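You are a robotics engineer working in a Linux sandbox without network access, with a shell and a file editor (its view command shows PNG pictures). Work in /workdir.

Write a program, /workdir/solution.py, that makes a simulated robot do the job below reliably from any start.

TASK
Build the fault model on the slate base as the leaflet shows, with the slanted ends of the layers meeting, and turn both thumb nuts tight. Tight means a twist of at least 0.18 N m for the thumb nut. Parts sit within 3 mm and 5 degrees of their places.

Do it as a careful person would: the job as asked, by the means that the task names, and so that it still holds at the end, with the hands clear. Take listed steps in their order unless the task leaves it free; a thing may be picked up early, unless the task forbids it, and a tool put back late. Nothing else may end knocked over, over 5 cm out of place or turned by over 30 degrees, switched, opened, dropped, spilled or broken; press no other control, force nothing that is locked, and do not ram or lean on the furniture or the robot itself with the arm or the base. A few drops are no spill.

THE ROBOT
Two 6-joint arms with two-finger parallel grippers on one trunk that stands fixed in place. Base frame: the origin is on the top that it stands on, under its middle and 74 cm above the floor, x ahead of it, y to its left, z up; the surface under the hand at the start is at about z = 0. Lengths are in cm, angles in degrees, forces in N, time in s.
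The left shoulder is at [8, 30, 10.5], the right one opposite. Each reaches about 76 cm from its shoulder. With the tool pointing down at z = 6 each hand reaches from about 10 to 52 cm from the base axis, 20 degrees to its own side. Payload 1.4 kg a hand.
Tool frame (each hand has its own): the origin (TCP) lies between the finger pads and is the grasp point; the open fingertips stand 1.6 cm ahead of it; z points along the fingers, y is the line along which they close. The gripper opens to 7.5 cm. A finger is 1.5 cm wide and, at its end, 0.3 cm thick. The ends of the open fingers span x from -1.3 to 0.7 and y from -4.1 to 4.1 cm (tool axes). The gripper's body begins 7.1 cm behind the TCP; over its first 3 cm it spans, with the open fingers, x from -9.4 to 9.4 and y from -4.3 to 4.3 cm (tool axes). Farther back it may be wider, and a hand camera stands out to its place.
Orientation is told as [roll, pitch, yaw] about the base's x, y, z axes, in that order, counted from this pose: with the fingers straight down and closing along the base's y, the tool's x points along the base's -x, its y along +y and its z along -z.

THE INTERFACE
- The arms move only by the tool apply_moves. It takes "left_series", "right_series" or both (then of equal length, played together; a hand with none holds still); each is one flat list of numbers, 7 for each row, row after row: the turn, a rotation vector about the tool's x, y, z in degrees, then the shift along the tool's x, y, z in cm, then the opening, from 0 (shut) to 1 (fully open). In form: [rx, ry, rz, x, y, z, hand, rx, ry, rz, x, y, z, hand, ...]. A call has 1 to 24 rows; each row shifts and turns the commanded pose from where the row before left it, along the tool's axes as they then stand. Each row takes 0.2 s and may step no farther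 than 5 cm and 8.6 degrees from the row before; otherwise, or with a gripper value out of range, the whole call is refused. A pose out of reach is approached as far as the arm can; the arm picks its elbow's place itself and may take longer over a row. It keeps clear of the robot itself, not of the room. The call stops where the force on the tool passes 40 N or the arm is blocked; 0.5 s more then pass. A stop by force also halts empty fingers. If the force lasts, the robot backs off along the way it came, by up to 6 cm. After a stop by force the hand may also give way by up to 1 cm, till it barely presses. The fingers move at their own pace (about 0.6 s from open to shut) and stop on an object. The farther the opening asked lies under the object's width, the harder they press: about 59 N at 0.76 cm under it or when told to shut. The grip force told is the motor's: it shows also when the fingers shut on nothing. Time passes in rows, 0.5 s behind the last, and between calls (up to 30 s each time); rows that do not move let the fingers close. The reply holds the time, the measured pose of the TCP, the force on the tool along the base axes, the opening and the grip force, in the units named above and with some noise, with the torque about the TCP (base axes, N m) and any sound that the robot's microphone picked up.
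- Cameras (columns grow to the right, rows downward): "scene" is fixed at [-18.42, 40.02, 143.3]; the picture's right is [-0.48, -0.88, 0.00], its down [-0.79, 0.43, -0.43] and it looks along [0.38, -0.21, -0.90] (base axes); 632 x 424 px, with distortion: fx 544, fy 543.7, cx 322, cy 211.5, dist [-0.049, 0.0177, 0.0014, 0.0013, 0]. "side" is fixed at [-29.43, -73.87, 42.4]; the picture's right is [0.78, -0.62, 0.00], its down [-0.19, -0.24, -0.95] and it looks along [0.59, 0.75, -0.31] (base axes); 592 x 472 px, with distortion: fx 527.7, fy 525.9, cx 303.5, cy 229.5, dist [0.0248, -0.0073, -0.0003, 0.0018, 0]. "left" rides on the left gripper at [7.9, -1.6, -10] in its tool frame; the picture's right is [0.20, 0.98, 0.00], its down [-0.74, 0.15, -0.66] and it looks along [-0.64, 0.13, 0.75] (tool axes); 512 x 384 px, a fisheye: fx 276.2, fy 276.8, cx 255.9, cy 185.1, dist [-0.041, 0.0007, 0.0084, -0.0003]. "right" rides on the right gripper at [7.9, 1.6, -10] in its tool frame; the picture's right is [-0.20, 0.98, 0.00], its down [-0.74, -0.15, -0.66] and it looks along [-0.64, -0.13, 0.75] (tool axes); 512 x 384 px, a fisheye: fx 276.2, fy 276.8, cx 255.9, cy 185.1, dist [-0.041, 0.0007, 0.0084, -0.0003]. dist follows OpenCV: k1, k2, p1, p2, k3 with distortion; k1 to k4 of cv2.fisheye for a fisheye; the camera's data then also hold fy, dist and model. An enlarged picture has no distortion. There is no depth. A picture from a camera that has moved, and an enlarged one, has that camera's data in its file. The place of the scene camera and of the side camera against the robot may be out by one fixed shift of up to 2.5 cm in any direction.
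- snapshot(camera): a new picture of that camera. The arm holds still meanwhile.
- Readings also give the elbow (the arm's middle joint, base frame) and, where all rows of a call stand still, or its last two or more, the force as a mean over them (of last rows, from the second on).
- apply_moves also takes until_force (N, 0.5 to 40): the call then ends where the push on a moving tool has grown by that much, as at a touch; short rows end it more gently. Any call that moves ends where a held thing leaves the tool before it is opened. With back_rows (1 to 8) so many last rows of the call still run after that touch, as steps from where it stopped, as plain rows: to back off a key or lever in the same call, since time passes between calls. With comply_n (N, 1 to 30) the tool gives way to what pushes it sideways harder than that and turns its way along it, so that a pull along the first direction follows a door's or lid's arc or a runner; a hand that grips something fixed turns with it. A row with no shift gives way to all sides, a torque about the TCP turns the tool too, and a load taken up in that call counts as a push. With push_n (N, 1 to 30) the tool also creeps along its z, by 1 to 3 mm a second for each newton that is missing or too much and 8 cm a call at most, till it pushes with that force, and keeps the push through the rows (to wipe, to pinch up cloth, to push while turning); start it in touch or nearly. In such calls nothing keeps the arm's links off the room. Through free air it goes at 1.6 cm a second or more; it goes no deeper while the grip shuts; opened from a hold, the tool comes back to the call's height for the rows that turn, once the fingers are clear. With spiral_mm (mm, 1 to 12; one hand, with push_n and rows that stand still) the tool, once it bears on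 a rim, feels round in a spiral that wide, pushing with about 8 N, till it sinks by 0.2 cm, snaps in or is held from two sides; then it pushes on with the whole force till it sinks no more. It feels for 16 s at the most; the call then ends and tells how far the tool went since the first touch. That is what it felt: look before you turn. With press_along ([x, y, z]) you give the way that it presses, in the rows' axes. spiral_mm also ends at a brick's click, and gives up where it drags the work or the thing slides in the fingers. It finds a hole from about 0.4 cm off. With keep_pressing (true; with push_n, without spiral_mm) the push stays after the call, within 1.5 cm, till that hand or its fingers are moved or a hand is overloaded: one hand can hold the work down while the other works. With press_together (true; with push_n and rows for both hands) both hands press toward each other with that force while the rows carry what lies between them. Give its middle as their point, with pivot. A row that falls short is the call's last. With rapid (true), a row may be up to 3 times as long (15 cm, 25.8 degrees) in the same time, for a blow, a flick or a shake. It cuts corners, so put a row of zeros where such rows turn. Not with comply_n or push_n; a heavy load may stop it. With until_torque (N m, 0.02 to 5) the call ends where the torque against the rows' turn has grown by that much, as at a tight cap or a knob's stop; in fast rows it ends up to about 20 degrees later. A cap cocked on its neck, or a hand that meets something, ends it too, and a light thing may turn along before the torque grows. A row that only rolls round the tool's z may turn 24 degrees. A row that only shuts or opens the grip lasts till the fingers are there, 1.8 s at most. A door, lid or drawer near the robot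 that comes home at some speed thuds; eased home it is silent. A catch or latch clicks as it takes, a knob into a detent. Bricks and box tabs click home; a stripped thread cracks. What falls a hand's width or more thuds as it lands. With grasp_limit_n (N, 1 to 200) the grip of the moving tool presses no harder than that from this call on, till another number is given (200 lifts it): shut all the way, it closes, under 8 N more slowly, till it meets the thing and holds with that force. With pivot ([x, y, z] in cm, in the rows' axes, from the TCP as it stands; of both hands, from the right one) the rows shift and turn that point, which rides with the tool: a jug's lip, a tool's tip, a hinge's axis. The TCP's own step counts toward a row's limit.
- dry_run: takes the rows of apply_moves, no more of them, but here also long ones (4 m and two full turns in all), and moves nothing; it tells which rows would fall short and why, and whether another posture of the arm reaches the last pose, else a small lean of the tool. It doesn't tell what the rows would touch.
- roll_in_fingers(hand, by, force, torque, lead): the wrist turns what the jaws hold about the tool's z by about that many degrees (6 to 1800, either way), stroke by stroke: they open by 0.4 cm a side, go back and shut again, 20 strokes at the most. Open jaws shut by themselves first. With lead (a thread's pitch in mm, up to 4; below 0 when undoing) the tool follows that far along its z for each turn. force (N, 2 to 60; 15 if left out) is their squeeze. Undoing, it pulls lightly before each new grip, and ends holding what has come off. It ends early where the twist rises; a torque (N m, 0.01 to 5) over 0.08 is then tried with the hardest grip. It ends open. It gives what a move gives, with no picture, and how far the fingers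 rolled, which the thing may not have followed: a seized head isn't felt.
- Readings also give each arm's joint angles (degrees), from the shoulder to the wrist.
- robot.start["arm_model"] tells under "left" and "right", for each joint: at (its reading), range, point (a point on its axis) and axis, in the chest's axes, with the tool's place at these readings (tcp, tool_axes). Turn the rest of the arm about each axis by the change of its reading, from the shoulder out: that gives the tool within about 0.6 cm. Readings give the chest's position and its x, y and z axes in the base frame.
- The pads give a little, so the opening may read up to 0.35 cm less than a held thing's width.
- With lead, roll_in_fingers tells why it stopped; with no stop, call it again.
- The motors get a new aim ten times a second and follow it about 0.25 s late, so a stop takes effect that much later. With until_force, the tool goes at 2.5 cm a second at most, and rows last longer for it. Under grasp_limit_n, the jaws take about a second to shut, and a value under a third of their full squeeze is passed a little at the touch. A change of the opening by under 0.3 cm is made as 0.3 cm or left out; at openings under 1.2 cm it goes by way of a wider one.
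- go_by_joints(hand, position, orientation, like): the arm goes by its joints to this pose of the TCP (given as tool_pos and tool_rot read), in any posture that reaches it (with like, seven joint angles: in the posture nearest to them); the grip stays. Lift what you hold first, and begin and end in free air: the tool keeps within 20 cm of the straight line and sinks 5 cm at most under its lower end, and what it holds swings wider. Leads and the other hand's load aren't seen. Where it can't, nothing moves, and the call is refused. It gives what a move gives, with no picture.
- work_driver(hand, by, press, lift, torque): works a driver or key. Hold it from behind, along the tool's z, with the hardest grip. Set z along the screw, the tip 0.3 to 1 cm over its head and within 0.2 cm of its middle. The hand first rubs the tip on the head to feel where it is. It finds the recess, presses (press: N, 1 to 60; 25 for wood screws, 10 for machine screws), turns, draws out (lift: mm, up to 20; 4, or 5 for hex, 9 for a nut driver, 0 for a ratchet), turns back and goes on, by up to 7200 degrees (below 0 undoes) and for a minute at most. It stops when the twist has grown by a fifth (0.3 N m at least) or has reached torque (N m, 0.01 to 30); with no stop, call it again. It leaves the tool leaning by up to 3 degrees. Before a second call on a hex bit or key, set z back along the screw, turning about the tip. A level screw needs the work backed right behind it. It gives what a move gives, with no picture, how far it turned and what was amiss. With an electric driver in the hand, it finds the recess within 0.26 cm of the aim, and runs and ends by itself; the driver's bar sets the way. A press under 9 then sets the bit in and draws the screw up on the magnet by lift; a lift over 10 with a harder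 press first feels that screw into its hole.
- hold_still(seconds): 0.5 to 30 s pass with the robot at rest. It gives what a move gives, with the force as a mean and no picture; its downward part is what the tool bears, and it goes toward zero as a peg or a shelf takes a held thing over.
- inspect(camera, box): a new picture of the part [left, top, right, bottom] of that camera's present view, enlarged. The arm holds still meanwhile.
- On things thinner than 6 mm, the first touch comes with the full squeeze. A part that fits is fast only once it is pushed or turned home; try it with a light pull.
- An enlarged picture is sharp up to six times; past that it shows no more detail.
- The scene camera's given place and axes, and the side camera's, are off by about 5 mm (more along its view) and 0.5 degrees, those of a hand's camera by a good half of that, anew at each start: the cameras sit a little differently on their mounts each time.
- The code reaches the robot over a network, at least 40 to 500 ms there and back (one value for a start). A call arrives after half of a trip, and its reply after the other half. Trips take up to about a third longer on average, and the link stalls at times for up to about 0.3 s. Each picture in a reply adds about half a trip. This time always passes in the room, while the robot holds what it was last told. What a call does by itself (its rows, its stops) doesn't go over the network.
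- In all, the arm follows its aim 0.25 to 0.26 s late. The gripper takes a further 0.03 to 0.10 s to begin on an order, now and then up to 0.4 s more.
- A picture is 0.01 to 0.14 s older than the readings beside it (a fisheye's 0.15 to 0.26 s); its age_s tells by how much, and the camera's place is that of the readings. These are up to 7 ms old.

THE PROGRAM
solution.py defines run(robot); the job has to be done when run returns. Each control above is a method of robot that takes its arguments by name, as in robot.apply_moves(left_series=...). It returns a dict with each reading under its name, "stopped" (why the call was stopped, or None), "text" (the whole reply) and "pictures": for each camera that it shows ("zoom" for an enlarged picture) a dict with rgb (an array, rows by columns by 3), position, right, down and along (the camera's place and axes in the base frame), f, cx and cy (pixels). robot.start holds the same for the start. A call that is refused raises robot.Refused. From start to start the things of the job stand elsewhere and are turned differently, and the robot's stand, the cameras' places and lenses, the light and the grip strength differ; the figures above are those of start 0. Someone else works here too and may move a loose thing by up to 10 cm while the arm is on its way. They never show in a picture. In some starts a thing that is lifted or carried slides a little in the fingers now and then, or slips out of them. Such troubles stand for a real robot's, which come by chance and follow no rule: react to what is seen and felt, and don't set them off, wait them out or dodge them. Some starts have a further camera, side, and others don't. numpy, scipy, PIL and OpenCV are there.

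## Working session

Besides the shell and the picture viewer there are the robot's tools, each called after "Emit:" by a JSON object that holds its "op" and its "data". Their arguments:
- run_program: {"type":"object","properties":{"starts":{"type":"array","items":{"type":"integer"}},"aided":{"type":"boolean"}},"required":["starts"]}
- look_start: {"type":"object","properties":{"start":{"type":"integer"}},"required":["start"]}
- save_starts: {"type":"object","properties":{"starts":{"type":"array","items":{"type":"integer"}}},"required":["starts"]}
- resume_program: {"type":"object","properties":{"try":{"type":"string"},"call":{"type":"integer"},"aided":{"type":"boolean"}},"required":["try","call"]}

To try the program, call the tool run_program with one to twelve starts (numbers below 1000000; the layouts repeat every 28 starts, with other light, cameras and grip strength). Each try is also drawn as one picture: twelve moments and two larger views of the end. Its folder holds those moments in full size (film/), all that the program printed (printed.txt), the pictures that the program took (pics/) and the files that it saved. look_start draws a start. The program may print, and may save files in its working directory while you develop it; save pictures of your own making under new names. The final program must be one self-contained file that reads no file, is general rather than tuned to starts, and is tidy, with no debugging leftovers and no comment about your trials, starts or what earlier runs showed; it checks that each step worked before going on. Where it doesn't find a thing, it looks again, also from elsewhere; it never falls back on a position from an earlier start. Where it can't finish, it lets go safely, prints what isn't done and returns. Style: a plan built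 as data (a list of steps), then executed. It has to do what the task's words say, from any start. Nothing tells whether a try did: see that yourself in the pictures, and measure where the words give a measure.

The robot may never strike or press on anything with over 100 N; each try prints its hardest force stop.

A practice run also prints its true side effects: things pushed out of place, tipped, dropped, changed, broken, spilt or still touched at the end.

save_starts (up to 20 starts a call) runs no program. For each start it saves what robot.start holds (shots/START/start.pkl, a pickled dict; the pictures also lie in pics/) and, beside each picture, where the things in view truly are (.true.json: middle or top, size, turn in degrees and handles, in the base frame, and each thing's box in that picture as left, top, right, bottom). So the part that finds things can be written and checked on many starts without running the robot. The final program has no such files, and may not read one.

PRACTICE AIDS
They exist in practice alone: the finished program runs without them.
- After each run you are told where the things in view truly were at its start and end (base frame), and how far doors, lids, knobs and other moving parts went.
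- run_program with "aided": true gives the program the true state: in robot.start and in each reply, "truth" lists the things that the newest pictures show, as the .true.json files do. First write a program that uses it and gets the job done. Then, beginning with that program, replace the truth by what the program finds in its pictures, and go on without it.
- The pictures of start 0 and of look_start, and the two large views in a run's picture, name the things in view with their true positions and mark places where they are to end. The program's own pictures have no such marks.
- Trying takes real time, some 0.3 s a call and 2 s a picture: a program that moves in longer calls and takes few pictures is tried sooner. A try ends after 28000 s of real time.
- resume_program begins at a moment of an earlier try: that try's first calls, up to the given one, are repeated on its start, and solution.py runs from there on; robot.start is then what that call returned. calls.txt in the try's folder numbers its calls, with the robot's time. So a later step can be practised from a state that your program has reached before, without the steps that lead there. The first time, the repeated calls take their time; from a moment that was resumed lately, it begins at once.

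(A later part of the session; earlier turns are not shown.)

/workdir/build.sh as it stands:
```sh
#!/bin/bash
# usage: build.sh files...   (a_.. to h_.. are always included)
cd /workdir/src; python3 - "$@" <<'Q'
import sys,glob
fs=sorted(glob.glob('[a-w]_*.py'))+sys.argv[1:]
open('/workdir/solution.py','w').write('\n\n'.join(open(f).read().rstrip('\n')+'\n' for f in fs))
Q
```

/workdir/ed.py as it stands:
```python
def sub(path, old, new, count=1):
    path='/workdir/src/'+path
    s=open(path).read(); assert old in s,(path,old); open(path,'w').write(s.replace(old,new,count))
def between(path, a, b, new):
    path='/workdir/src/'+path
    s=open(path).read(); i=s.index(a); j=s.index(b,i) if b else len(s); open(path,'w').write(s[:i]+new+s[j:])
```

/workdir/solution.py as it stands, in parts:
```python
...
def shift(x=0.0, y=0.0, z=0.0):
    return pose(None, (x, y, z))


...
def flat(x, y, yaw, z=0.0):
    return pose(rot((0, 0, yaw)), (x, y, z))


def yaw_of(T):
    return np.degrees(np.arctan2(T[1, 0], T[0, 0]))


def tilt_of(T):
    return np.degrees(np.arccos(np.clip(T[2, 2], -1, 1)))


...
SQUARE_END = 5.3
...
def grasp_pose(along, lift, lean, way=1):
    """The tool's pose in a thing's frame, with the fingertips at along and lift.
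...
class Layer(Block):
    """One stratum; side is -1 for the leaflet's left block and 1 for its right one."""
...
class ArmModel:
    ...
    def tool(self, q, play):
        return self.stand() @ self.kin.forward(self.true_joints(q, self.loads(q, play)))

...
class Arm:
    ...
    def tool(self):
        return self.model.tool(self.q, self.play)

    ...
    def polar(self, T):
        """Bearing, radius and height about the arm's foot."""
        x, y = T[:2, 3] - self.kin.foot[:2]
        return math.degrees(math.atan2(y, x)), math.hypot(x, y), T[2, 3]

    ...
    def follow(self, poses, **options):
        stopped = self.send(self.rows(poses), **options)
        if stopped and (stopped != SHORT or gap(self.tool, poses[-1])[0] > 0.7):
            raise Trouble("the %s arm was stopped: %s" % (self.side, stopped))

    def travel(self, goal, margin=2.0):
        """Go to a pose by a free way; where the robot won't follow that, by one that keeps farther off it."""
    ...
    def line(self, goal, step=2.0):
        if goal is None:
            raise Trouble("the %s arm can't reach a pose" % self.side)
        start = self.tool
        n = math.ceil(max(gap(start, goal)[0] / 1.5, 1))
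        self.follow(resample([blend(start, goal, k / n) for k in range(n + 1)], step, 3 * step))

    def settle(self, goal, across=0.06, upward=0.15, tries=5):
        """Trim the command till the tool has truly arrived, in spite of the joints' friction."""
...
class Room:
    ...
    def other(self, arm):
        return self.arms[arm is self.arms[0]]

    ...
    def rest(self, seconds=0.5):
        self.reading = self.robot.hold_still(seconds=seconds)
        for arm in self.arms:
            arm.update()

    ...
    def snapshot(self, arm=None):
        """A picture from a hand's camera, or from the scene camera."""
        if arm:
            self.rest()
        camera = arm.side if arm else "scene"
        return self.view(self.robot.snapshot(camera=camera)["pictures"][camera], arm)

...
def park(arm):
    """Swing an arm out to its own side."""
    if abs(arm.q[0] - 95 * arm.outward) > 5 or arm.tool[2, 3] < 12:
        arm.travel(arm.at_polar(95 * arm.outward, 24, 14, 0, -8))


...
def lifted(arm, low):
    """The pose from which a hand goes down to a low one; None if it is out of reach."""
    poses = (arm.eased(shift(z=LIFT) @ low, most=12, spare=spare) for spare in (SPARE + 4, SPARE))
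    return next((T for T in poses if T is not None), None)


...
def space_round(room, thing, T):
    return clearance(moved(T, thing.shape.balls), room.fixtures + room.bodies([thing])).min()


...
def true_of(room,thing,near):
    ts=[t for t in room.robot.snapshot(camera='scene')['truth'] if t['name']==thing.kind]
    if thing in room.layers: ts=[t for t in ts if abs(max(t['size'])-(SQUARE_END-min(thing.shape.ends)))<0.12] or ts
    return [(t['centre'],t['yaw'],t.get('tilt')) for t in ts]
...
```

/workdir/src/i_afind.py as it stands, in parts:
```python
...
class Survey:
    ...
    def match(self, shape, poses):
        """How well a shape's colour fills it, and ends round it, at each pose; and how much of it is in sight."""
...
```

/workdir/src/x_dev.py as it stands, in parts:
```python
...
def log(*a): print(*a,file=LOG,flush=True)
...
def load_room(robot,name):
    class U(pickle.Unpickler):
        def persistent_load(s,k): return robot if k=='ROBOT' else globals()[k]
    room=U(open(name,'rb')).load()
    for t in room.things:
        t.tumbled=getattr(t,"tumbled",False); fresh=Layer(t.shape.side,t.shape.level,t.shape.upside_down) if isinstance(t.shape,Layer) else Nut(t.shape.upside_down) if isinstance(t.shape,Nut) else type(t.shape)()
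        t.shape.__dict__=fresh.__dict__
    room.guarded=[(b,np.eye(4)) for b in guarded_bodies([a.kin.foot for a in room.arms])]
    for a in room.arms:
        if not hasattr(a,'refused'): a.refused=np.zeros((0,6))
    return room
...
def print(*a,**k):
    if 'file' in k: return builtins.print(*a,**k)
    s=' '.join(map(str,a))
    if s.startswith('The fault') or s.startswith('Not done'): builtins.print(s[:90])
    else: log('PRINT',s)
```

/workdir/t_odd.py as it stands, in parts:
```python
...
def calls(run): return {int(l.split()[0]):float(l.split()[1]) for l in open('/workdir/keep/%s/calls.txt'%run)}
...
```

```bash
cd /workdir && cat t_odd.py t_room.py plan_test.py fake.py; ls keep keep/* | head -40; ls runs | tail -26
```

```text
exec(open('/workdir/t_room.py').read())
import re,json,glob,os
def calls(run): return {int(l.split()[0]):float(l.split()[1]) for l in open('/workdir/keep/%s/calls.txt'%run)}
def saved(run): return [(int(m[1]),float(m[2])) for l in open('/workdir/runs/%s/log.txt'%run) for m in [re.match(r'saved room(\d+).pkl t (\S+)',l)] if m]
def pics(run,t0,t1):
    ts=[float(l.split()[1]) for l in open('/workdir/keep/%s/calls.txt'%run) if 'snapshot' in l or 'inspect' in l]
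    fs=sorted((int(n),cam,f) for f in glob.glob('/workdir/keep/%s/pics/*.png'%run) for n,cam in [os.path.basename(f)[:-4].split('_')] if int(n))
    return [f for f,t in zip(fs,ts) if t0<=t<=t1]
def picture(f):
    p=json.load(open(f[:-4]+'.json')); p['rgb']=cv2.imread(f)[...,::-1].copy(); return p
def parked(room):
    for a in room.arms: a.q=a.joints(a.at_polar(95*a.outward,24,14,0,-8)); room.reading[a.side+'_opening']=7.5; a.load=None
def view_of(room,run,f,cam,last=[None]):
    p=picture(f)
    if cam=='zoom': return room.view(p,last[0])
    parked(room); arm=None
    if cam!='scene':
        arm=room.arms[cam=='right']; st=pickle.load(open('/workdir/shots/0/start.pkl','rb'))
        on=inv(tool_pose(st,cam))@View(st['pictures'][cam]).T
        arm.q=arm.kin.inverse(View(p).T@inv(on)); arm.play=0
    last[0]=arm
    return room.view(p,arm)
CASES=[(108,570,'left cream',(51.4,23.3,1.0)),(108,1216,'right yellow',(36.6,0.6,11.5)),(108,2143,'nut',(48,-5.3,.7)),(111,919,'right black',(49.8,20,1.4)),(111,1116,'right blue',(41.2,12.8,2.6)),
 (113,1047,'left cream',(25.4,9.9,1)),(115,436,'left blue',(33.4,-8.3,2.1)),(115,2125,'right blue',(43.1,-1.4,3)),(116,928,'right red',(37.3,7.9,3)),(120,227,'left pink',(27,27.1,2.4)),(120,666,'left red',(41.9,5.7,3.1)),(120,799,'left black',(32.5,27.1,2.9)),
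 (131,151,'left pink',(51.8,3.3,2)),(131,577,'left red',(36.3,1.6,11.2)),(116,720,'left cream',(37.2,34.3,1)),(116,2066,'right yellow',(23.8,15.5,1.2))]
def tile(ims,cols,size):
    ims=[cv2.resize(i,size,interpolation=cv2.INTER_AREA if i.shape[1]>size[0] else cv2.INTER_CUBIC) for i in ims]
    while len(ims)%cols: ims.append(ims[0]*0)
    cv2.imwrite('/tmp/a.png',np.vstack([np.hstack(ims[k:k+cols]) for k in range(0,len(ims),cols)])[...,::-1])
class Zoomer:
    """inspect from stored pictures: a real zoom where one covers the middle, else the base picture enlarged."""
    def __init__(s,base,zooms): s.base=base; s.zooms=zooms; s.real=0
    def inspect(s,camera,box):
        v=View(s.base); l,t,r,b=box; c=v.rays([((l+r)/2,(t+b)/2)])[0]
        right=np.cross((0,1,0),c); right/=np.linalg.norm(right); down=np.cross(c,right); R=np.array([right,down,c]).T
        e=v.rays([(l,(t+b)/2),(r,(t+b)/2),((l+r)/2,t),((l+r)/2,b)])@R; e=e[:,:2]/e[:,2:]
        w,h=np.ptp(e[:,0]),np.ptp(e[:,1]); f=min(v.width/w,v.height/h); W,H=int(w*f),int(h*f)
        u=np.stack(np.meshgrid((np.arange(W)-W/2)/f,(np.arange(H)-H/2)/f),-1); d=np.dstack([u,np.ones((H,W))])@R.T
        px=v.pixels(d).astype(np.float32); im=cv2.remap(v.rgb,px[...,0],px[...,1],cv2.INTER_CUBIC); m=np.zeros((H,W),bool)
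        for z in s.zooms:
            z=View(z); px=z.pixels(d@(inv(z.T)@v.T)[:3,:3].T).astype(np.float32); ok=in_picture(z,px,1); m|=ok
            im[ok]=cv2.remap(z.rgb,px[...,0],px[...,1],cv2.INTER_LINEAR)[ok]
        s.real=m.mean(); A=v.T[:3,:3]@R
        return {'pictures':{'zoom':dict(rgb=im,position=v.T[:3,3],right=A[:,0],down=A[:,1],along=A[:,2],f=f,cx=W/2,cy=H/2)}}
def groups(run,t0,t1):
    out=[]
    for n,cam,f in pics(run,t0,t1):
        if cam!='zoom': out.append((cam,f,[]))
        elif out: out[-1][2].append(picture(f))
    return out
def draw(v,fit,text=''):
    if not fit.count: return np.zeros((400,400,3),np.uint8)
    px=v.pixels(apply(fit.T,fit.marks[:,:3])); c=(px.max(0)+px.min(0))/2; R=int(np.abs(px-c).max()*1.4)+4; K=400/(2*R)
    im=cv2.resize(cv2.getRectSubPix(v.rgb,(2*R,2*R),tuple(map(float,c))),(400,400),interpolation=cv2.INTER_CUBIC)
    for p,s in zip(px,fit.found): cv2.circle(im,tuple(int(x) for x in ((p-c)*K+200)),2,(0,255,0) if s>0.4 else (255,0,0),-1)
    cv2.putText(im,'%.2f %s'%(fit.score,text),(5,30),0,1,(255,255,255),2); return im
import sys,time,collections; sys.path.insert(0,'/workdir')
from fake import *
g=load_all(); globals().update(g); from builtins import print
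def get(run,n):
    s=int(run.split('start')[1]); room=load_room(Fake(g,s%28),'/workdir/runs/%s/room%02d.pkl'%(run,n))
    room.robot.r=dict(room.reading); room.robot.T={a.side:a.command for a in room.arms}
    return room
import sys,time; sys.path.insert(0,'/workdir')
from fake import *
g=load_all(); globals().update(g); from builtins import print
def patch(room):
    room.snapshot=lambda arm=None:None
    room.refind=lambda *a:True; room.learn_from=lambda *a:None; room.see_load=lambda *a:True
    g['aim_at_rods']=lambda room,arm:room.base.T
    g['check_seat']=lambda *a:None; g['glance']=lambda *a:None
    op=g['_pick']=g.get('_pick',g['pick'])
    def pk(room,arm,thing,*a):
        room.robot.r['stop_at']=thing.shape.width; room.picks+=1; return op(room,arm,thing,*a)
    g['pick']=pk; room.picks=0
class Done(Exception): pass
def done(*a): raise Done()
def make(n):
    room=Room(Fake(g,n)); T=truth(n)
    from_truth(room,[t for t in T if t['name']!='thumb nut' or (abs(t['centre'][1])<75 and 0<t['centre'][0]<70 and t['centre'][2]<1)]); patch(room)
    if not room.leaflet.spot: room.leaflet.spot=Spot(room.estimate,flat(64.7,15.9,-98.5) if n==5 else flat(63,room.base.centre[1],-90),1,1)
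    room.mark_table(); return room
if __name__=='__main__':
  for n in [int(a) for a in sys.argv[1:]] or range(28):
    room=make(n); t0=time.time()
    for arm in room.arms: draw_back(room,arm)
    for arm in room.arms: park(arm)
    log('=== start',n); msg=[]
    for l in room.layers:
        if not l.spot: l.base,l.seat=room.base,l.shape.seat; msg.append('missing'); continue
        try: build_layer(room,l)
        except Exception as e:
            msg.append(str(e)+(str(l.centre) if l.spot else '')); log(traceback.format_exc()); l.spot=None; l.base,l.seat=room.base,l.shape.seat
            for a in room.arms: a.load=None
    g['see_nut_in_hand']=done
    for side in (-1,1):
        if not any(nut.spot for nut in room.nuts): msg.append('no nut'); continue
        try: set_nut_on(room,side)
        except Done:
            for a in room.arms:
                if a.load: a.load.base,a.load.seat=room.base,shift(side*INNER_ROD,0,MODEL_TOP); a.load=None
        except Exception as e: msg.append('NUT '+str(e)); log(traceback.format_exc()); break
    print(n,room.picks,round(time.time()-t0,1),room.robot.rows,msg,flush=True)
"""A kinematic stand-in for the robot, for checking planning offline (no pictures)."""
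from dev import *
def load_all():
    os.makedirs('/tmp/w',exist_ok=True); os.chdir('/tmp/w')
    return load_src(*[os.path.basename(f) for f in sorted(glob.glob('/workdir/src/[a-w]_*.py'))],'x_dev.py')
class Fake:
    def __init__(s,g,n):
        s.g=g; s.start=pickle.load(open(f'/workdir/shots/{n}/start.pkl','rb')); s.r=dict(s.start); s.rows=0
        s.T={k:g['tool_pose'](s.start,k) for k in('left','right')}
    def apply_moves(s,**kw):
        g=s.g
        for side in s.T:
            if side+'_series' in kw:
                for row in np.reshape(kw[side+'_series'],(-1,7)):
                    assert np.linalg.norm(row[:3])<=8.6 and np.linalg.norm(row[3:6])<=5
                    s.T[side]=s.T[side]@g['nudge'](row[:6]); s.rows+=1
                s.r=dict(s.r); s.r[side+'_tool_pos']=s.T[side][:3,3]; s.r[side+'_opening']=max(row[6]*7.5,s.r.get('stop_at',0))
                s.r[side+'_tool_rot']=g['Rotation'].from_matrix(s.T[side][:3,:3]@g['DOWN']).as_euler('xyz',degrees=True)
        s.r['text']=''; return s.r
    def hold_still(s,**kw): return s.r
    def dry_run(s,**kw):
        g=s.g; s.dry=getattr(s,'dry',0)+1
        (k,v),=kw.items(); T=s.T[k[:-7]]
        for row in np.reshape(v,(-1,7)): T=T@g['nudge'](row[:6])
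        d=g['clearance'](g['moved'](T,g['hand_balls'](7.5)),[(b,np.eye(4)) for b in g['guarded_bodies']([(6,30,0),(6,-30,0)])]).min()
        return {'text':'no clear posture' if d<0 else 'ok'}
keep:
029_start100
029_start101
029_start102
029_start103
029_start104
029_start106
029_start107
029_start110
029_start96
029_start97
029_start98
029_start99
030_start108
030_start111
030_start113
030_start115
030_start116
030_start118
030_start120
030_start131

keep/029_start100:
calls.txt
pics

keep/029_start101:
calls.txt
pics

keep/029_start102:
calls.txt
pics

keep/029_start103:
calls.txt
pics

keep/029_start104:
calls.txt
024_start93
024_start94
024_start95
026_start26
027_start26
028_start26
029_start100
029_start101
029_start102
029_start103
029_start104
029_start106
029_start107
029_start110
029_start96
029_start97
029_start98
029_start99
030_start108
030_start111
030_start113
030_start115
030_start116
030_start118
030_start120
030_start131
```

```bash
cd /workdir && grep -h -A0 "LANDED" runs/030_*/log.txt | cut -c1-150 | head -70; python3 final.py /tmp/f.py
```

```text
LANDED left pink layer [([44.9, 27.9, 1.2], -80.0, 0)] found True
--
LANDED left red layer [([14.4, -0.2, 0.8], 134.0, 0)] found True
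--
LANDED left cream layer [([51.4, 23.3, 1.0], -77.0, 180)] found True
--
LANDED right red layer [([36.5, -0.6, 3.0], -95.0, 0)] found True
--
LANDED right blue layer [([33.6, -37.0, 0.8], 156.0, 0)] found True
--
LANDED right cream layer [([36.6, 0.6, 7.7], -94.0, 0)] found True
--
LANDED right yellow layer [([41.2, -26.7, 1.2], -108.0, 0)] found True
--
LANDED right green layer [([23.9, -15.2, 0.7], 136.0, 0)] found True
--
LANDED thumb nut [([48.0, -5.3, 0.7], -60.0, 180), ([37.6, 10.7, 13.1], -158.0, 0)] found True
--
LANDED left pink layer [([38.0, 42.5, 1.2], -56.0, 0)] found True
--
LANDED left red layer [([15.6, -11.8, 0.8], -180.0, 0)] found True
--
LANDED left blue layer [([23.5, 27.1, 0.8], 70.0, 0)] found True
--
LANDED left cream layer [([7.6, 54.0, 1.0], 137.0, 0)] found False
--
LANDED left green layer [([23.3, 9.7, 0.7], -143.0, 0)] found True
--
LANDED right black layer [([49.8, 20.0, 1.4], -99.0, 8)] found False
--
LANDED right blue layer [([41.2, 12.8, 2.6], -79.0, 32)] found False
--
LANDED right cream layer [([33.6, 2.8, 1.0], -136.0, 0)] found True
--
LANDED right yellow layer [([35.2, 2.4, 1.2], -118.0, 0)] found True
--
LANDED left pink layer [([20.4, -9.9, 1.2], -146.0, 0)] found True
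--
LANDED left blue layer [([25.3, -17.7, 0.8], -114.0, 0)] found True
--
LANDED left cream layer [([25.4, 9.9, 1.0], 115.0, 180)] found True
--
LANDED left green layer [([28.8, -58.7, 0.7], -54.0, 0)] found True
--
LANDED left pink layer [([36.5, 3.2, 3.4], 90.0, 0)] found True
--
LANDED left blue layer [([33.4, -8.3, 2.1], -9.0, 39)] found False
--
LANDED right blue layer [([43.1, -1.4, 3.0], 82.0, 3)] found True
--
LANDED left pink layer [([26.0, 48.2, 1.2], -2.0, 0)] found True
--
LANDED left red layer [([33.0, -24.3, 0.8], 176.0, 0)] found True
--
LANDED left black layer [([49.2, 61.4, 0.7], 160.0, 0)] found True
--
LANDED left blue layer [([25.9, -2.3, 0.8], -144.0, 0)] found True
--
LANDED left cream layer [([37.2, 34.3, 1.0], -157.0, 180)] found True
--
LANDED right red layer [([37.3, 7.9, 3.0], -101.0, 0)] found False
--
LANDED right black layer [([27.0, 3.1, 0.7], -162.0, 0)] found True
--
LANDED right blue layer [([40.2, 8.7, 5.9], -92.0, 3)] found True
--
LANDED right cream layer [([20.9, 27.0, 1.0], -98.0, 0)] found True
--
LANDED right yellow layer [([23.8, 15.5, 1.2], -114.0, 180)] found True
--
undefined set() 
unused {'half_turn', 'on_a_rod', 'tumble', 'examine', '_'} 
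long [313, 385, 387, 722, 1009, 1203, 1267, 1421, 1445, 1516, 1552, 1571, 1646, 1673, 2185, 2282] 2488
```

```bash
cd /workdir && cat src/x_exp10.py | head -20; cat summ.sh; for r in 108 111 113 115 116 120 131; do echo "-- $r"; grep -E "^(DROP|saved|SKIPPED|LANDED)" runs/030_start$r/log.txt | grep -A1 "^DROP" | grep -v "^--" | paste - - | cut -c1-150; done; head -5 runs/030_start108/calls.txt; ls runs/030_start108 | head -5
```

```text
import re
def run(robot):
    room=Room(robot); look_round_=[draw_back(room,a) for a in room.arms]
    room.base.spot=Spot(room.estimate,flat(45,0,90),1,1); room.leaflet.spot=Spot(room.estimate,flat(70,0,-90),1,1)
    for a in room.arms: park(a)
    out=[]; rng=np.random.default_rng(int(abs(robot.start['left_tool_pos'][0])*100))
    for arm in room.arms:
        arm.travel(arm.at_polar(-25*arm.outward,30,16,0,-12)); room.rest()
        n=0;t0=time.time()
        while n<350:
            def rnd(lo,hi): return arm.at_polar(rng.uniform(-100,60)*arm.outward,rng.uniform(lo,hi),rng.uniform(1.5,18),rng.uniform(-115,115),rng.uniform(-20,15),rng.uniform(-10,10))@turn(y=-rng.uniform(-20,40))
            def room_(T):
                q=arm.kin.inverse(T)
                return -9 if arm.kin.margin(q)<2 else arm.room_at([q-arm.model.errors()[0]],hand_balls(7.5),room.fixtures,False)[0]
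            B=rnd(8,36)
            if not -3<room_(B)<1.5 : continue
            A=shift(*rng.normal(0,4,3))@B@turn(*rng.normal(0,6,3))
            if room_(A)<6 or A[2,3]<1.5 or gap(A,B)[0]>11: continue
            # a way to A by joints
            qs=np.linspace(arm.kin.inverse(arm.command),arm.kin.inverse(A),9)[1:]
for d in runs/$1_*; do echo "$d $(grep '==' $d/log.txt | tail -1)"; grep -E "TROUBLE|Error" $d/log.txt | sed 's/; the commanded pose is now the measured one//; s/TROUBLE/  T/' | cut -c1-130 | head -${2:-9}; done
-- 108
DROP left pink layer [45.42 31.05  9.16] rel [-26.26   5.75   9.16]	saved room06.pkl t 171.7
DROP left red layer [14.58 -0.42  6.22] rel [  8.14 -21.87   6.22]	saved room08.pkl t 274.4
DROP left cream layer [38.59 14.86 18.23] rel [-9.38  0.52 18.23]	saved room12.pkl t 570.9
DROP right red layer [36.38 -3.55  9.86] rel [9.2  0.11 9.86]	saved room15.pkl t 829.3
DROP right blue layer [ 36.02 -33.79   9.22] rel [39.32  2.7   9.22]	saved room18.pkl t 996.5
DROP right cream layer [36.65 -0.34 14.2 ] rel [ 5.98  0.07 14.2 ]	saved room20.pkl t 1107.5
DROP right yellow layer [ 41.09 -28.37   6.38] rel [33.44  7.22  6.38]	saved room22.pkl t 1156.3
DROP right green layer [36.71 -0.52 14.65] rel [ 6.14  0.14 14.65]	saved room26.pkl t 1486.6
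DROP thumb nut [41.48  2.58 17.12] rel [ 2.6   4.58 17.12]	saved room31.pkl t 2144.0
-- 111
DROP left pink layer [37.81 43.11  9.68] rel [-21.01   1.52   9.68]	saved room06.pkl t 178.9
DROP left red layer [22.69 -9.01  8.23] rel [ 31.95 -10.33   8.23]	saved room08.pkl t 288.1
DROP left blue layer [35.42 29.95  9.74] rel [-7.82 -0.    9.74]	saved room11.pkl t 497.9
DROP left cream layer [ 9.53 53.46  6.64] rel [-29.67 -27.34   6.64]	saved room13.pkl t 597.5
DROP left green layer [25.72 14.42 16.89] rel [ 8.29 -8.77 16.89]	saved room15.pkl t 733.0
DROP right black layer [41.2  23.13 20.29] rel [-1.36  6.14 20.29]	saved room18.pkl t 920.2
DROP right blue layer [35.77 11.02 18.05] rel [11.06  1.48 18.05]	saved room22.pkl t 1116.8
DROP right cream layer [32.63  3.74 15.63] rel [18.52 -1.22 15.63]	saved room26.pkl t 1452.1
DROP right yellow layer [36.85  3.56 17.91] rel [18.42  3.01 17.91]	saved room31.pkl t 1726.5
-- 113
DROP left pink layer [22.63 -9.21  6.85] rel [ -8.2  -16.54   6.85]	saved room07.pkl t 158.4
DROP left blue layer [ 24.01 -15.09   6.44] rel [ -2.33 -15.21   6.44]	saved room18.pkl t 890.6
DROP left cream layer [38.6  -7.49 18.02] rel [-9.86 -0.61 18.02]	saved room20.pkl t 1048.2
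DROP left green layer [ 30.83 -53.02   8.4 ] rel [35.62 -8.56  8.4 ]	saved room24.pkl t 1172.6
-- 115
DROP left pink layer [36.58 -1.52 13.9 ] rel [-8.93 -0.17 13.9 ]	saved room06.pkl t 200.3
DROP left blue layer [34.61 -8.33 16.05] rel [-15.66   1.98  16.05]	saved room10.pkl t 436.8
DROP right blue layer [41.9   3.03 17.96] rel [-4.48 -5.49 17.96]	saved room24.pkl t 2125.6
-- 116
DROP left pink layer [28.32 48.22  6.45] rel [-33.58 -13.44   6.45]	saved room06.pkl t 176.1
DROP left red layer [ 33.02 -24.96   7.15] rel [39.35 -5.73  7.15]	saved room08.pkl t 273.8
DROP left black layer [48.83 61.77  6.5 ] rel [-47.87   6.42   6.5 ]	saved room10.pkl t 406.5
DROP left blue layer [26.12 -2.28  6.14] rel [ 16.9  -13.53   6.14]	saved room13.pkl t 575.0
DROP left cream layer [33.81 27.82 16.39] rel [-13.49  -7.09  16.39]	saved room15.pkl t 720.8
DROP right red layer [36.63  4.75 18.92] rel [ 9.45 -3.29 18.92]	saved room18.pkl t 928.7
DROP right black layer [24.    1.85  3.97] rel [ 12.88 -15.79   3.97]	saved room22.pkl t 1337.9
DROP right blue layer [40.1   8.1   9.43] rel [5.95 0.03 9.43]	saved room26.pkl t 1757.6
DROP right cream layer [20.45 25.8   3.79] rel [-10.9  -20.35   3.79]	saved room28.pkl t 1884.6
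DROP right yellow layer [34.35 11.45 18.2 ] rel [ 2.86 -5.88 18.2 ]	saved room30.pkl t 2066.4
DROP right green layer [27.59 26.88  6.96] rel [-12.28 -13.28   6.96]	saved room34.pkl t 2458.5
-- 120
DROP left pink layer [30.66 31.7  17.02] rel [-10.77  -7.84  17.02]	saved room06.pkl t 227.3
DROP left red layer [42.81 13.39 16.75] rel [ 5.88  6.64 16.75]	saved room10.pkl t 666.6
DROP left black layer [33.18 26.79 17.9 ] rel [-6.19 -4.66 17.9 ]	saved room14.pkl t 800.0
DROP left blue layer [ 41.09 -13.36   7.11] rel [32.59  8.5   7.11]	saved room18.pkl t 1562.0
-- 131
DROP left pink layer [37.05  7.32 18.12] rel [-10.22   1.06  18.12]	saved room06.pkl t 151.3
DROP left red layer [35.95  5.14 14.8 ] rel [-8.13 -0.21 14.8 ]	saved room10.pkl t 551.5
1 1.8 s apply_moves
2 3.8 s apply_moves
3 9.8 s apply_moves
4 11.9 s apply_moves
5 16.8 s apply_moves
calls.txt
film
film.png
fit_001.jpg
fit_002.jpg
```

```bash
cd /workdir && grep -c "  shove" runs/0[23]*/log.txt | grep -v ":0"; grep "saved" runs/030_start108/log.txt | head -7; cat > cp.py <<'E'
"""cp.py RUN N: the call number of checkpoint N."""
import sys,re
run,n=sys.argv[1],int(sys.argv[2])
t=[float(m[2]) for l in open('/workdir/runs/%s/log.txt'%run) for m in [re.match(r'saved room(\d+).pkl t (\S+)',l)] if m and int(m[1])==n][0]
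print(run,n,[l.strip() for l in open('/workdir/runs/%s/calls.txt'%run) if abs(float(l.split()[1])-t)<0.45 and 'hold' in l])
E
python3 cp.py 030_start108 5; python3 cp.py 030_start115 10; grep -n "load_room" src/x_*.py; nproc; df -h /workdir | tail -1
```

```text
runs/024_start84/log.txt:1
runs/024_start85/log.txt:1
runs/024_start89/log.txt:1
runs/024_start90/log.txt:1
runs/029_start104/log.txt:2
runs/029_start96/log.txt:1
runs/030_start111/log.txt:1
runs/030_start116/log.txt:1
saved room01.pkl t 41.4
saved room02.pkl t 76.4
saved room03.pkl t 122.7
saved room04.pkl t 134.7
saved room05.pkl t 136.2
saved room06.pkl t 171.7
saved room07.pkl t 245.5
030_start108 5 ['77 136.2 s hold_still']
030_start115 10 ['269 436.8 s hold_still']
src/x_dev.py:52:def load_room(robot,name):
src/x_exp7.py:11:    room=load_room(robot,'/workdir/runs/012_start19/room.pkl'); room.rest()
src/x_exp8.py:7:    room=load_room(robot,'/workdir/runs/016_start19/room.pkl'); room.rest()
src/x_exp9.py:2:    room=load_room(robot,'/workdir/runs/020_start109/room07.pkl'); room.rest()
2
/dev/vda        252G  9.7G   72G  12% /
```

```bash
cd /workdir && python3 - <<'E'
from ed import *
sub('x_dev.py','t.tumbled=getattr(t,"tumbled",False); ','t.__dict__={"tumbled_at":None,"misses":0,"looks":[],**t.__dict__}; ')
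sub('x_dev.py','Layer(t.shape.side,t.shape.level,t.shape.upside_down)','Layer(t.shape.side,t.shape.level,t.shape.upside_down)')
open('src/x_dev.py','a').write('''def true_of(room,thing):
    if 'truth' not in room.robot.start: return None
    ts=[t for t in room.robot.snapshot(camera='scene')['truth'] if t['name']==thing.kind]
    if thing in room.layers: ts=[t for t in ts if abs(max(t['size'])-(SQUARE_END-min(thing.shape.ends)))<0.12] or ts
    return [(t['centre'],t['yaw'],t.get('tilt')) for t in ts]
def note_lie(room,thing):
    log('  lies',thing.name,thing.centre,round(yaw_of(thing.T)),round(tilt_of(thing.T)),'upside down'*thing.shape.upside_down,'true',true_of(room,thing))
''')
open('src/x_exp13.py','w').write('''def run(robot):
    room=load_room(robot,'/workdir/runs/030_start108/room05.pkl'); room.rest()
    things=sorted(room.layers,key=lambda t:min(a.polar(t.T)[1] for a in room.arms))[2:7]+room.nuts[:1]
    for thing,mode in zip(things,(0.4,0.8,1.3,8,15,0.8)):
        arm=min(room.arms,key=lambda a:a.polar(thing.T)[1])
        c=thing.centre; b=arm.polar(shift(*c))[0]
        start=flat(c[0],c[1],b+180,thing.shape.top)@grasp_pose(0,0,0)
        d=max([np.array([math.cos(a),math.sin(a),0])*4 for a in np.arange(0,6.2,0.5)],key=lambda d:space_round(room,thing,shift(*d)@thing.T))
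        try:
            log('TRY',thing.name,mode,d,true_of(room,thing))
            park(room.other(arm)); arm.aperture=0.0; arm.travel(lifted(arm,start)); arm.line(shift(z=0.5)@start); arm.settle(shift(z=0.5)@start,0.2,0.2); log(' free',room.reading[arm.side+'_force'])
            if mode<2:
                arm.line(shift(z=-mode)@start); log(' pressed',arm.tool[:3,3]-start[:3,3],room.reading[arm.side+'_force'])
                arm.line(shift(*d)@shift(z=-mode)@start,1.0)
            else:
                arm.line(start); arm.follow([start]*3,push_n=mode); log(' pressed',arm.tool[:3,3]-start[:3,3],room.reading[arm.side+'_force'])
                arm.follow([shift(*d*t)@start for t in np.linspace(0,1,7)],push_n=mode)
            log(' dragged',arm.tool[:3,3]-start[:3,3],room.reading[arm.side+'_force'])
            arm.line(lifted(arm,shift(*d)@start)); log(' up',arm.tool[:3,3]-start[:3,3]); park(arm); log('  now',true_of(room,thing))
        except Exception: log(traceback.format_exc())
''')
E
./build.sh x_dev.py x_exp13.py && python3 -c "
import ast;ast.parse(open('solution.py').read());print('ok')"
```

```text
ok
```

Emit:
{"op": "resume_program", "data": {"try": "030_start108", "call": 77, "aided": true}}

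```text
start 108: the program ran to its end; ended at 248 s after 59 calls; force stops 0; side effects: fm nut foot is still touched; picture: runs/031_start108/film.png
truly, at the start (base frame, cm): slate base middle [37.1, 5.5, 6.7], turned -95.0 degrees; pink layer middle [46.1, 28.3, 1.2], turned -83.0 degrees; red layer middle [14.4, -0.9, 0.8], turned 93.0 degrees; black layer middle [58.6, 46.2, 0.7], turned -126.0 degrees; blue layer middle [27.0, -19.1, 0.8], turned -55.0 degrees; cream layer middle [18.4, 52.7, 1.0], turned 7.0 degrees; green layer middle [14.6, -15.3, 0.7], turned 15.0 degrees; red layer middle [19.1, -36.3, 0.8], turned -149.0 degrees; black layer middle [38.4, 38.7, 0.7], turned -91.0 degrees; blue layer middle [32.0, -39.9, 0.8], turned 142.0 degrees; cream layer middle [20.8, 15.7, 1.0], turned -141.0 degrees; yellow layer middle [42.0, -26.8, 1.2], turned -111.0 degrees; green layer middle [26.5, 33.8, 0.7], turned -115.0 degrees; thumb nut middle [47.9, 13.5, 0.7], turned 88.0 degrees; thumb nut middle [25.1, 3.5, 0.7], turned 180.0 degrees; leaflet middle [62.7, -0.2, 13.3], turned -94.0 degrees
truly, at the end (base frame, cm): slate base middle [37.1, 5.5, 6.7], turned -95.0 degrees; pink layer middle [46.1, 28.3, 1.2], turned -83.0 degrees; red layer middle [14.4, -0.9, 0.8], turned 93.0 degrees; black layer middle [58.6, 46.2, 0.7], turned -126.0 degrees; blue layer middle [28.1, -19.1, 0.8], turned -56.0 degrees; cream layer middle [16.6, 53.9, 1.0], turned 7.0 degrees; green layer middle [14.6, -15.3, 0.7], turned 15.0 degrees; red layer middle [19.1, -36.3, 0.8], turned -149.0 degrees; black layer middle [38.4, 38.7, 0.7], turned -91.0 degrees; blue layer middle [32.0, -39.9, 0.8], turned 142.0 degrees; cream layer middle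 [18.6, 14.6, 1.0], turned -142.0 degrees; yellow layer middle [42.0, -26.8, 1.2], turned -111.0 degrees; green layer middle [24.7, 35.5, 0.7], turned -114.0 degrees; thumb nut middle [47.9, 13.5, 0.7], turned 89.0 degrees; thumb nut middle [25.1, 3.5, 0.7], turned 180.0 degrees; leaflet middle [62.7, -0.2, 13.3], turned -94.0 degrees
```

```bash
cd /workdir && cat runs/031_start108/log.txt | cut -c1-420
```

```text
TRY right green layer 0.4 [-3.2   2.39  0.  ] [([26.5, 33.8, 0.7], -115.0, 0)]
 free [0.0, 0.0, 1.0]
 pressed [-0.03  0.01  0.06] [-0.1, 0.2, 7.2]
 dragged [-2.25  2.01  0.1 ] [2.7, -0.2, 6.6]
 up [-3.29  2.06  4.3 ]
  now [([24.7, 35.5, 0.7], -114.0, 0)]
TRY right cream layer 0.8 [-3.75 -1.4   0.  ] [([20.8, 15.7, 1.0], -141.0, 0)]
 free [-0.3, 0.3, 1.0]
 pressed [0.02 0.03 0.07] [0.6, 0.0, 7.6]
 dragged [-2.64 -1.31  0.1 ] [3.9, 2.0, 9.8]
 up [-3.82 -1.19  3.97]
  now [([18.6, 14.6, 1.0], -142.0, 0)]
TRY left blue layer 1.3 [4. 0. 0.] [([27.0, -19.1, 0.8], -55.0, 0)]
 free [-0.2, -0.6, 0.3]
 pressed [-0.02  0.03 -0.2 ] [0.2, 0.9, 12.2]
 dragged [ 1.53 -0.15 -0.22] [-4.0, 0.7, 8.6]
 up [3.66 0.1  4.14]
  now [([28.1, -19.1, 0.8], -56.0, 0)]
TRY left cream layer 8 [-3.2   2.39  0.  ] [([18.4, 52.7, 1.0], 7.0, 0)]
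 free [-0.3, 0.0, 0.6]
 pressed [-0.03  0.09  0.03] [0.9, 1.4, 9.1]
 dragged [-2.33  1.49  0.02] [2.0, -2.9, 8.7]
 up [-3.    2.15  2.91]
  now [([16.6, 53.9, 1.0], 7.0, 0)]
TRY right blue layer 15 [ 2.83 -2.82  0.  ] [([32.0, -39.9, 0.8], 142.0, 0)]
 free [-0.6, 0.0, -0.2]
 pressed [ 0.11 -0.11 -0.27] [0.5, -0.7, 10.1]
 dragged [ 0.31 -0.42 -0.3 ] [-3.5, 4.8, 13.0]
 up [ 2.76 -2.63  1.66]
  now [([32.0, -39.9, 0.8], 142.0, 0)]
TRY thumb nut 0.8 [ 1.13 -3.84  0.  ] [([47.9, 13.5, 0.7], 88.0, 0), ([25.1, 3.5, 0.7], 180.0, 0)]
 free [-3.6, 2.3, -0.1]
 pressed [-0.05  0.13  0.04] [4.7, -2.2, 5.6]
Traceback (most recent call last):
  File "solution.py", line 2632, in run
    arm.line(shift(*d)@shift(z=-mode)@start,1.0)
    ~~~~~~~~^^^^^^^^^^^^^^^^^^^^^^^^^^^^^^^^^^^^
  File "solution.py", line 1304, in line
    self.follow(resample([blend(start, goal, k / n) for k in range(n + 1)], step, 3 * step))
    ~~~~~~~~~~~^^^^^^^^^^^^^^^^^^^^^^^^^^^^^^^^^^^^^^^^^^^^^^^^^^^^^^^^^^^^^^^^^^^^^^^^^^^^^
  File "solution.py", line 1282, in follow
    stopped = self.send(self.rows(poses), **options)
                        ~~~~~~~~~^^^^^^^
  File "solution.py", line 1253, in rows
    raise Trouble("the %s arm is too short for a move" % self.side)
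<run_path>.Trouble: the left arm is too short for a move
```

```bash
cd /workdir && grep -h "leant on" runs/0*/log.txt | cut -c1-330 | head -8; grep -h '   !!' runs/029*/log.txt runs/030*/log.txt | sed 's/^   !! [0-9.]* //; s/[0-9.]\+/N/g' | cut -c1-200 | sort | uniq -c | sort -rn | head -20
```

```text
   !! 238.9 right None ['the right forearm leant on something, up to 17 N']
   !! 239.8 right None ['the right forearm leant on something, up to 16 N']
   !! 241.0 right stopped in row 1 (right hand): the arm was blocked (forearm on something outside); the commanded pose is now the measured one ['the right forearm leant on something, up to 27 N', 'stops so far: 1']
   !! 264.6 right None ['the right forearm leant on something, up to 14 N', 'stops so far: 1']
   !! 265.5 right None ['the right forearm leant on something, up to 15 N', 'stops so far: 1']
   !! 266.6 right stopped in row 1 (right hand): the arm was blocked; the commanded pose is now the measured one ['the right forearm leant on something, up to 22 N', 'stops so far: 2']
   !! 290.0 right None ['the right forearm leant on something, up to 16 N', 'stops so far: 2']
   !! 290.9 right None ['the right forearm leant on something, up to 18 N', 'stops so far: 2']
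    159 left None ['stops so far: N']
    100 right None ['stops so far: N']
     22 left stopped in row N (left hand): the torque grew by the amount asked; the commanded pose is now the measured one []
     10 right None ['the right forearm leant on something, up to N N', 'stops so far: N']
      9 right stopped in row N (right hand): the torque grew by the amount asked; the commanded pose is now the measured one []
      5 right out of reach ["right hand out of reach, approached as far as the arm can: row N (row N: the arm would meet the robot's body; short by N cm and N degrees)"]
      5 left None ['heard: thud']
      4 right None ['heard: thud']
      2 right stopped in row N (right hand): the held thing left the tool; the commanded pose is now the measured one []
      2 right None ['the right forearm leant on something, up to N N']
      1 right stopped in row N (right hand): the held thing left the tool; the commanded pose is now the measured one ['stops so far: N']
      1 right stopped in row N (right hand): the held thing left the tool; the commanded pose is now the measured one ['heard: thud']
      1 right stopped in row N (right hand): the arm was blocked; the commanded pose is now the measured one ['the right forearm leant on something, up to N N', 'stops so far: N']
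      1 right stopped in row N (right hand): the arm was blocked (forearm on something outside); the commanded pose is now the measured one ['the right forearm leant on something, up to N N', 'stops so far: N
      1 right out of reach ["right hand out of reach, approached as far as the arm can: row N (row N: the arm can't take that pose from this posture; short by N cm and N degrees)"]
```

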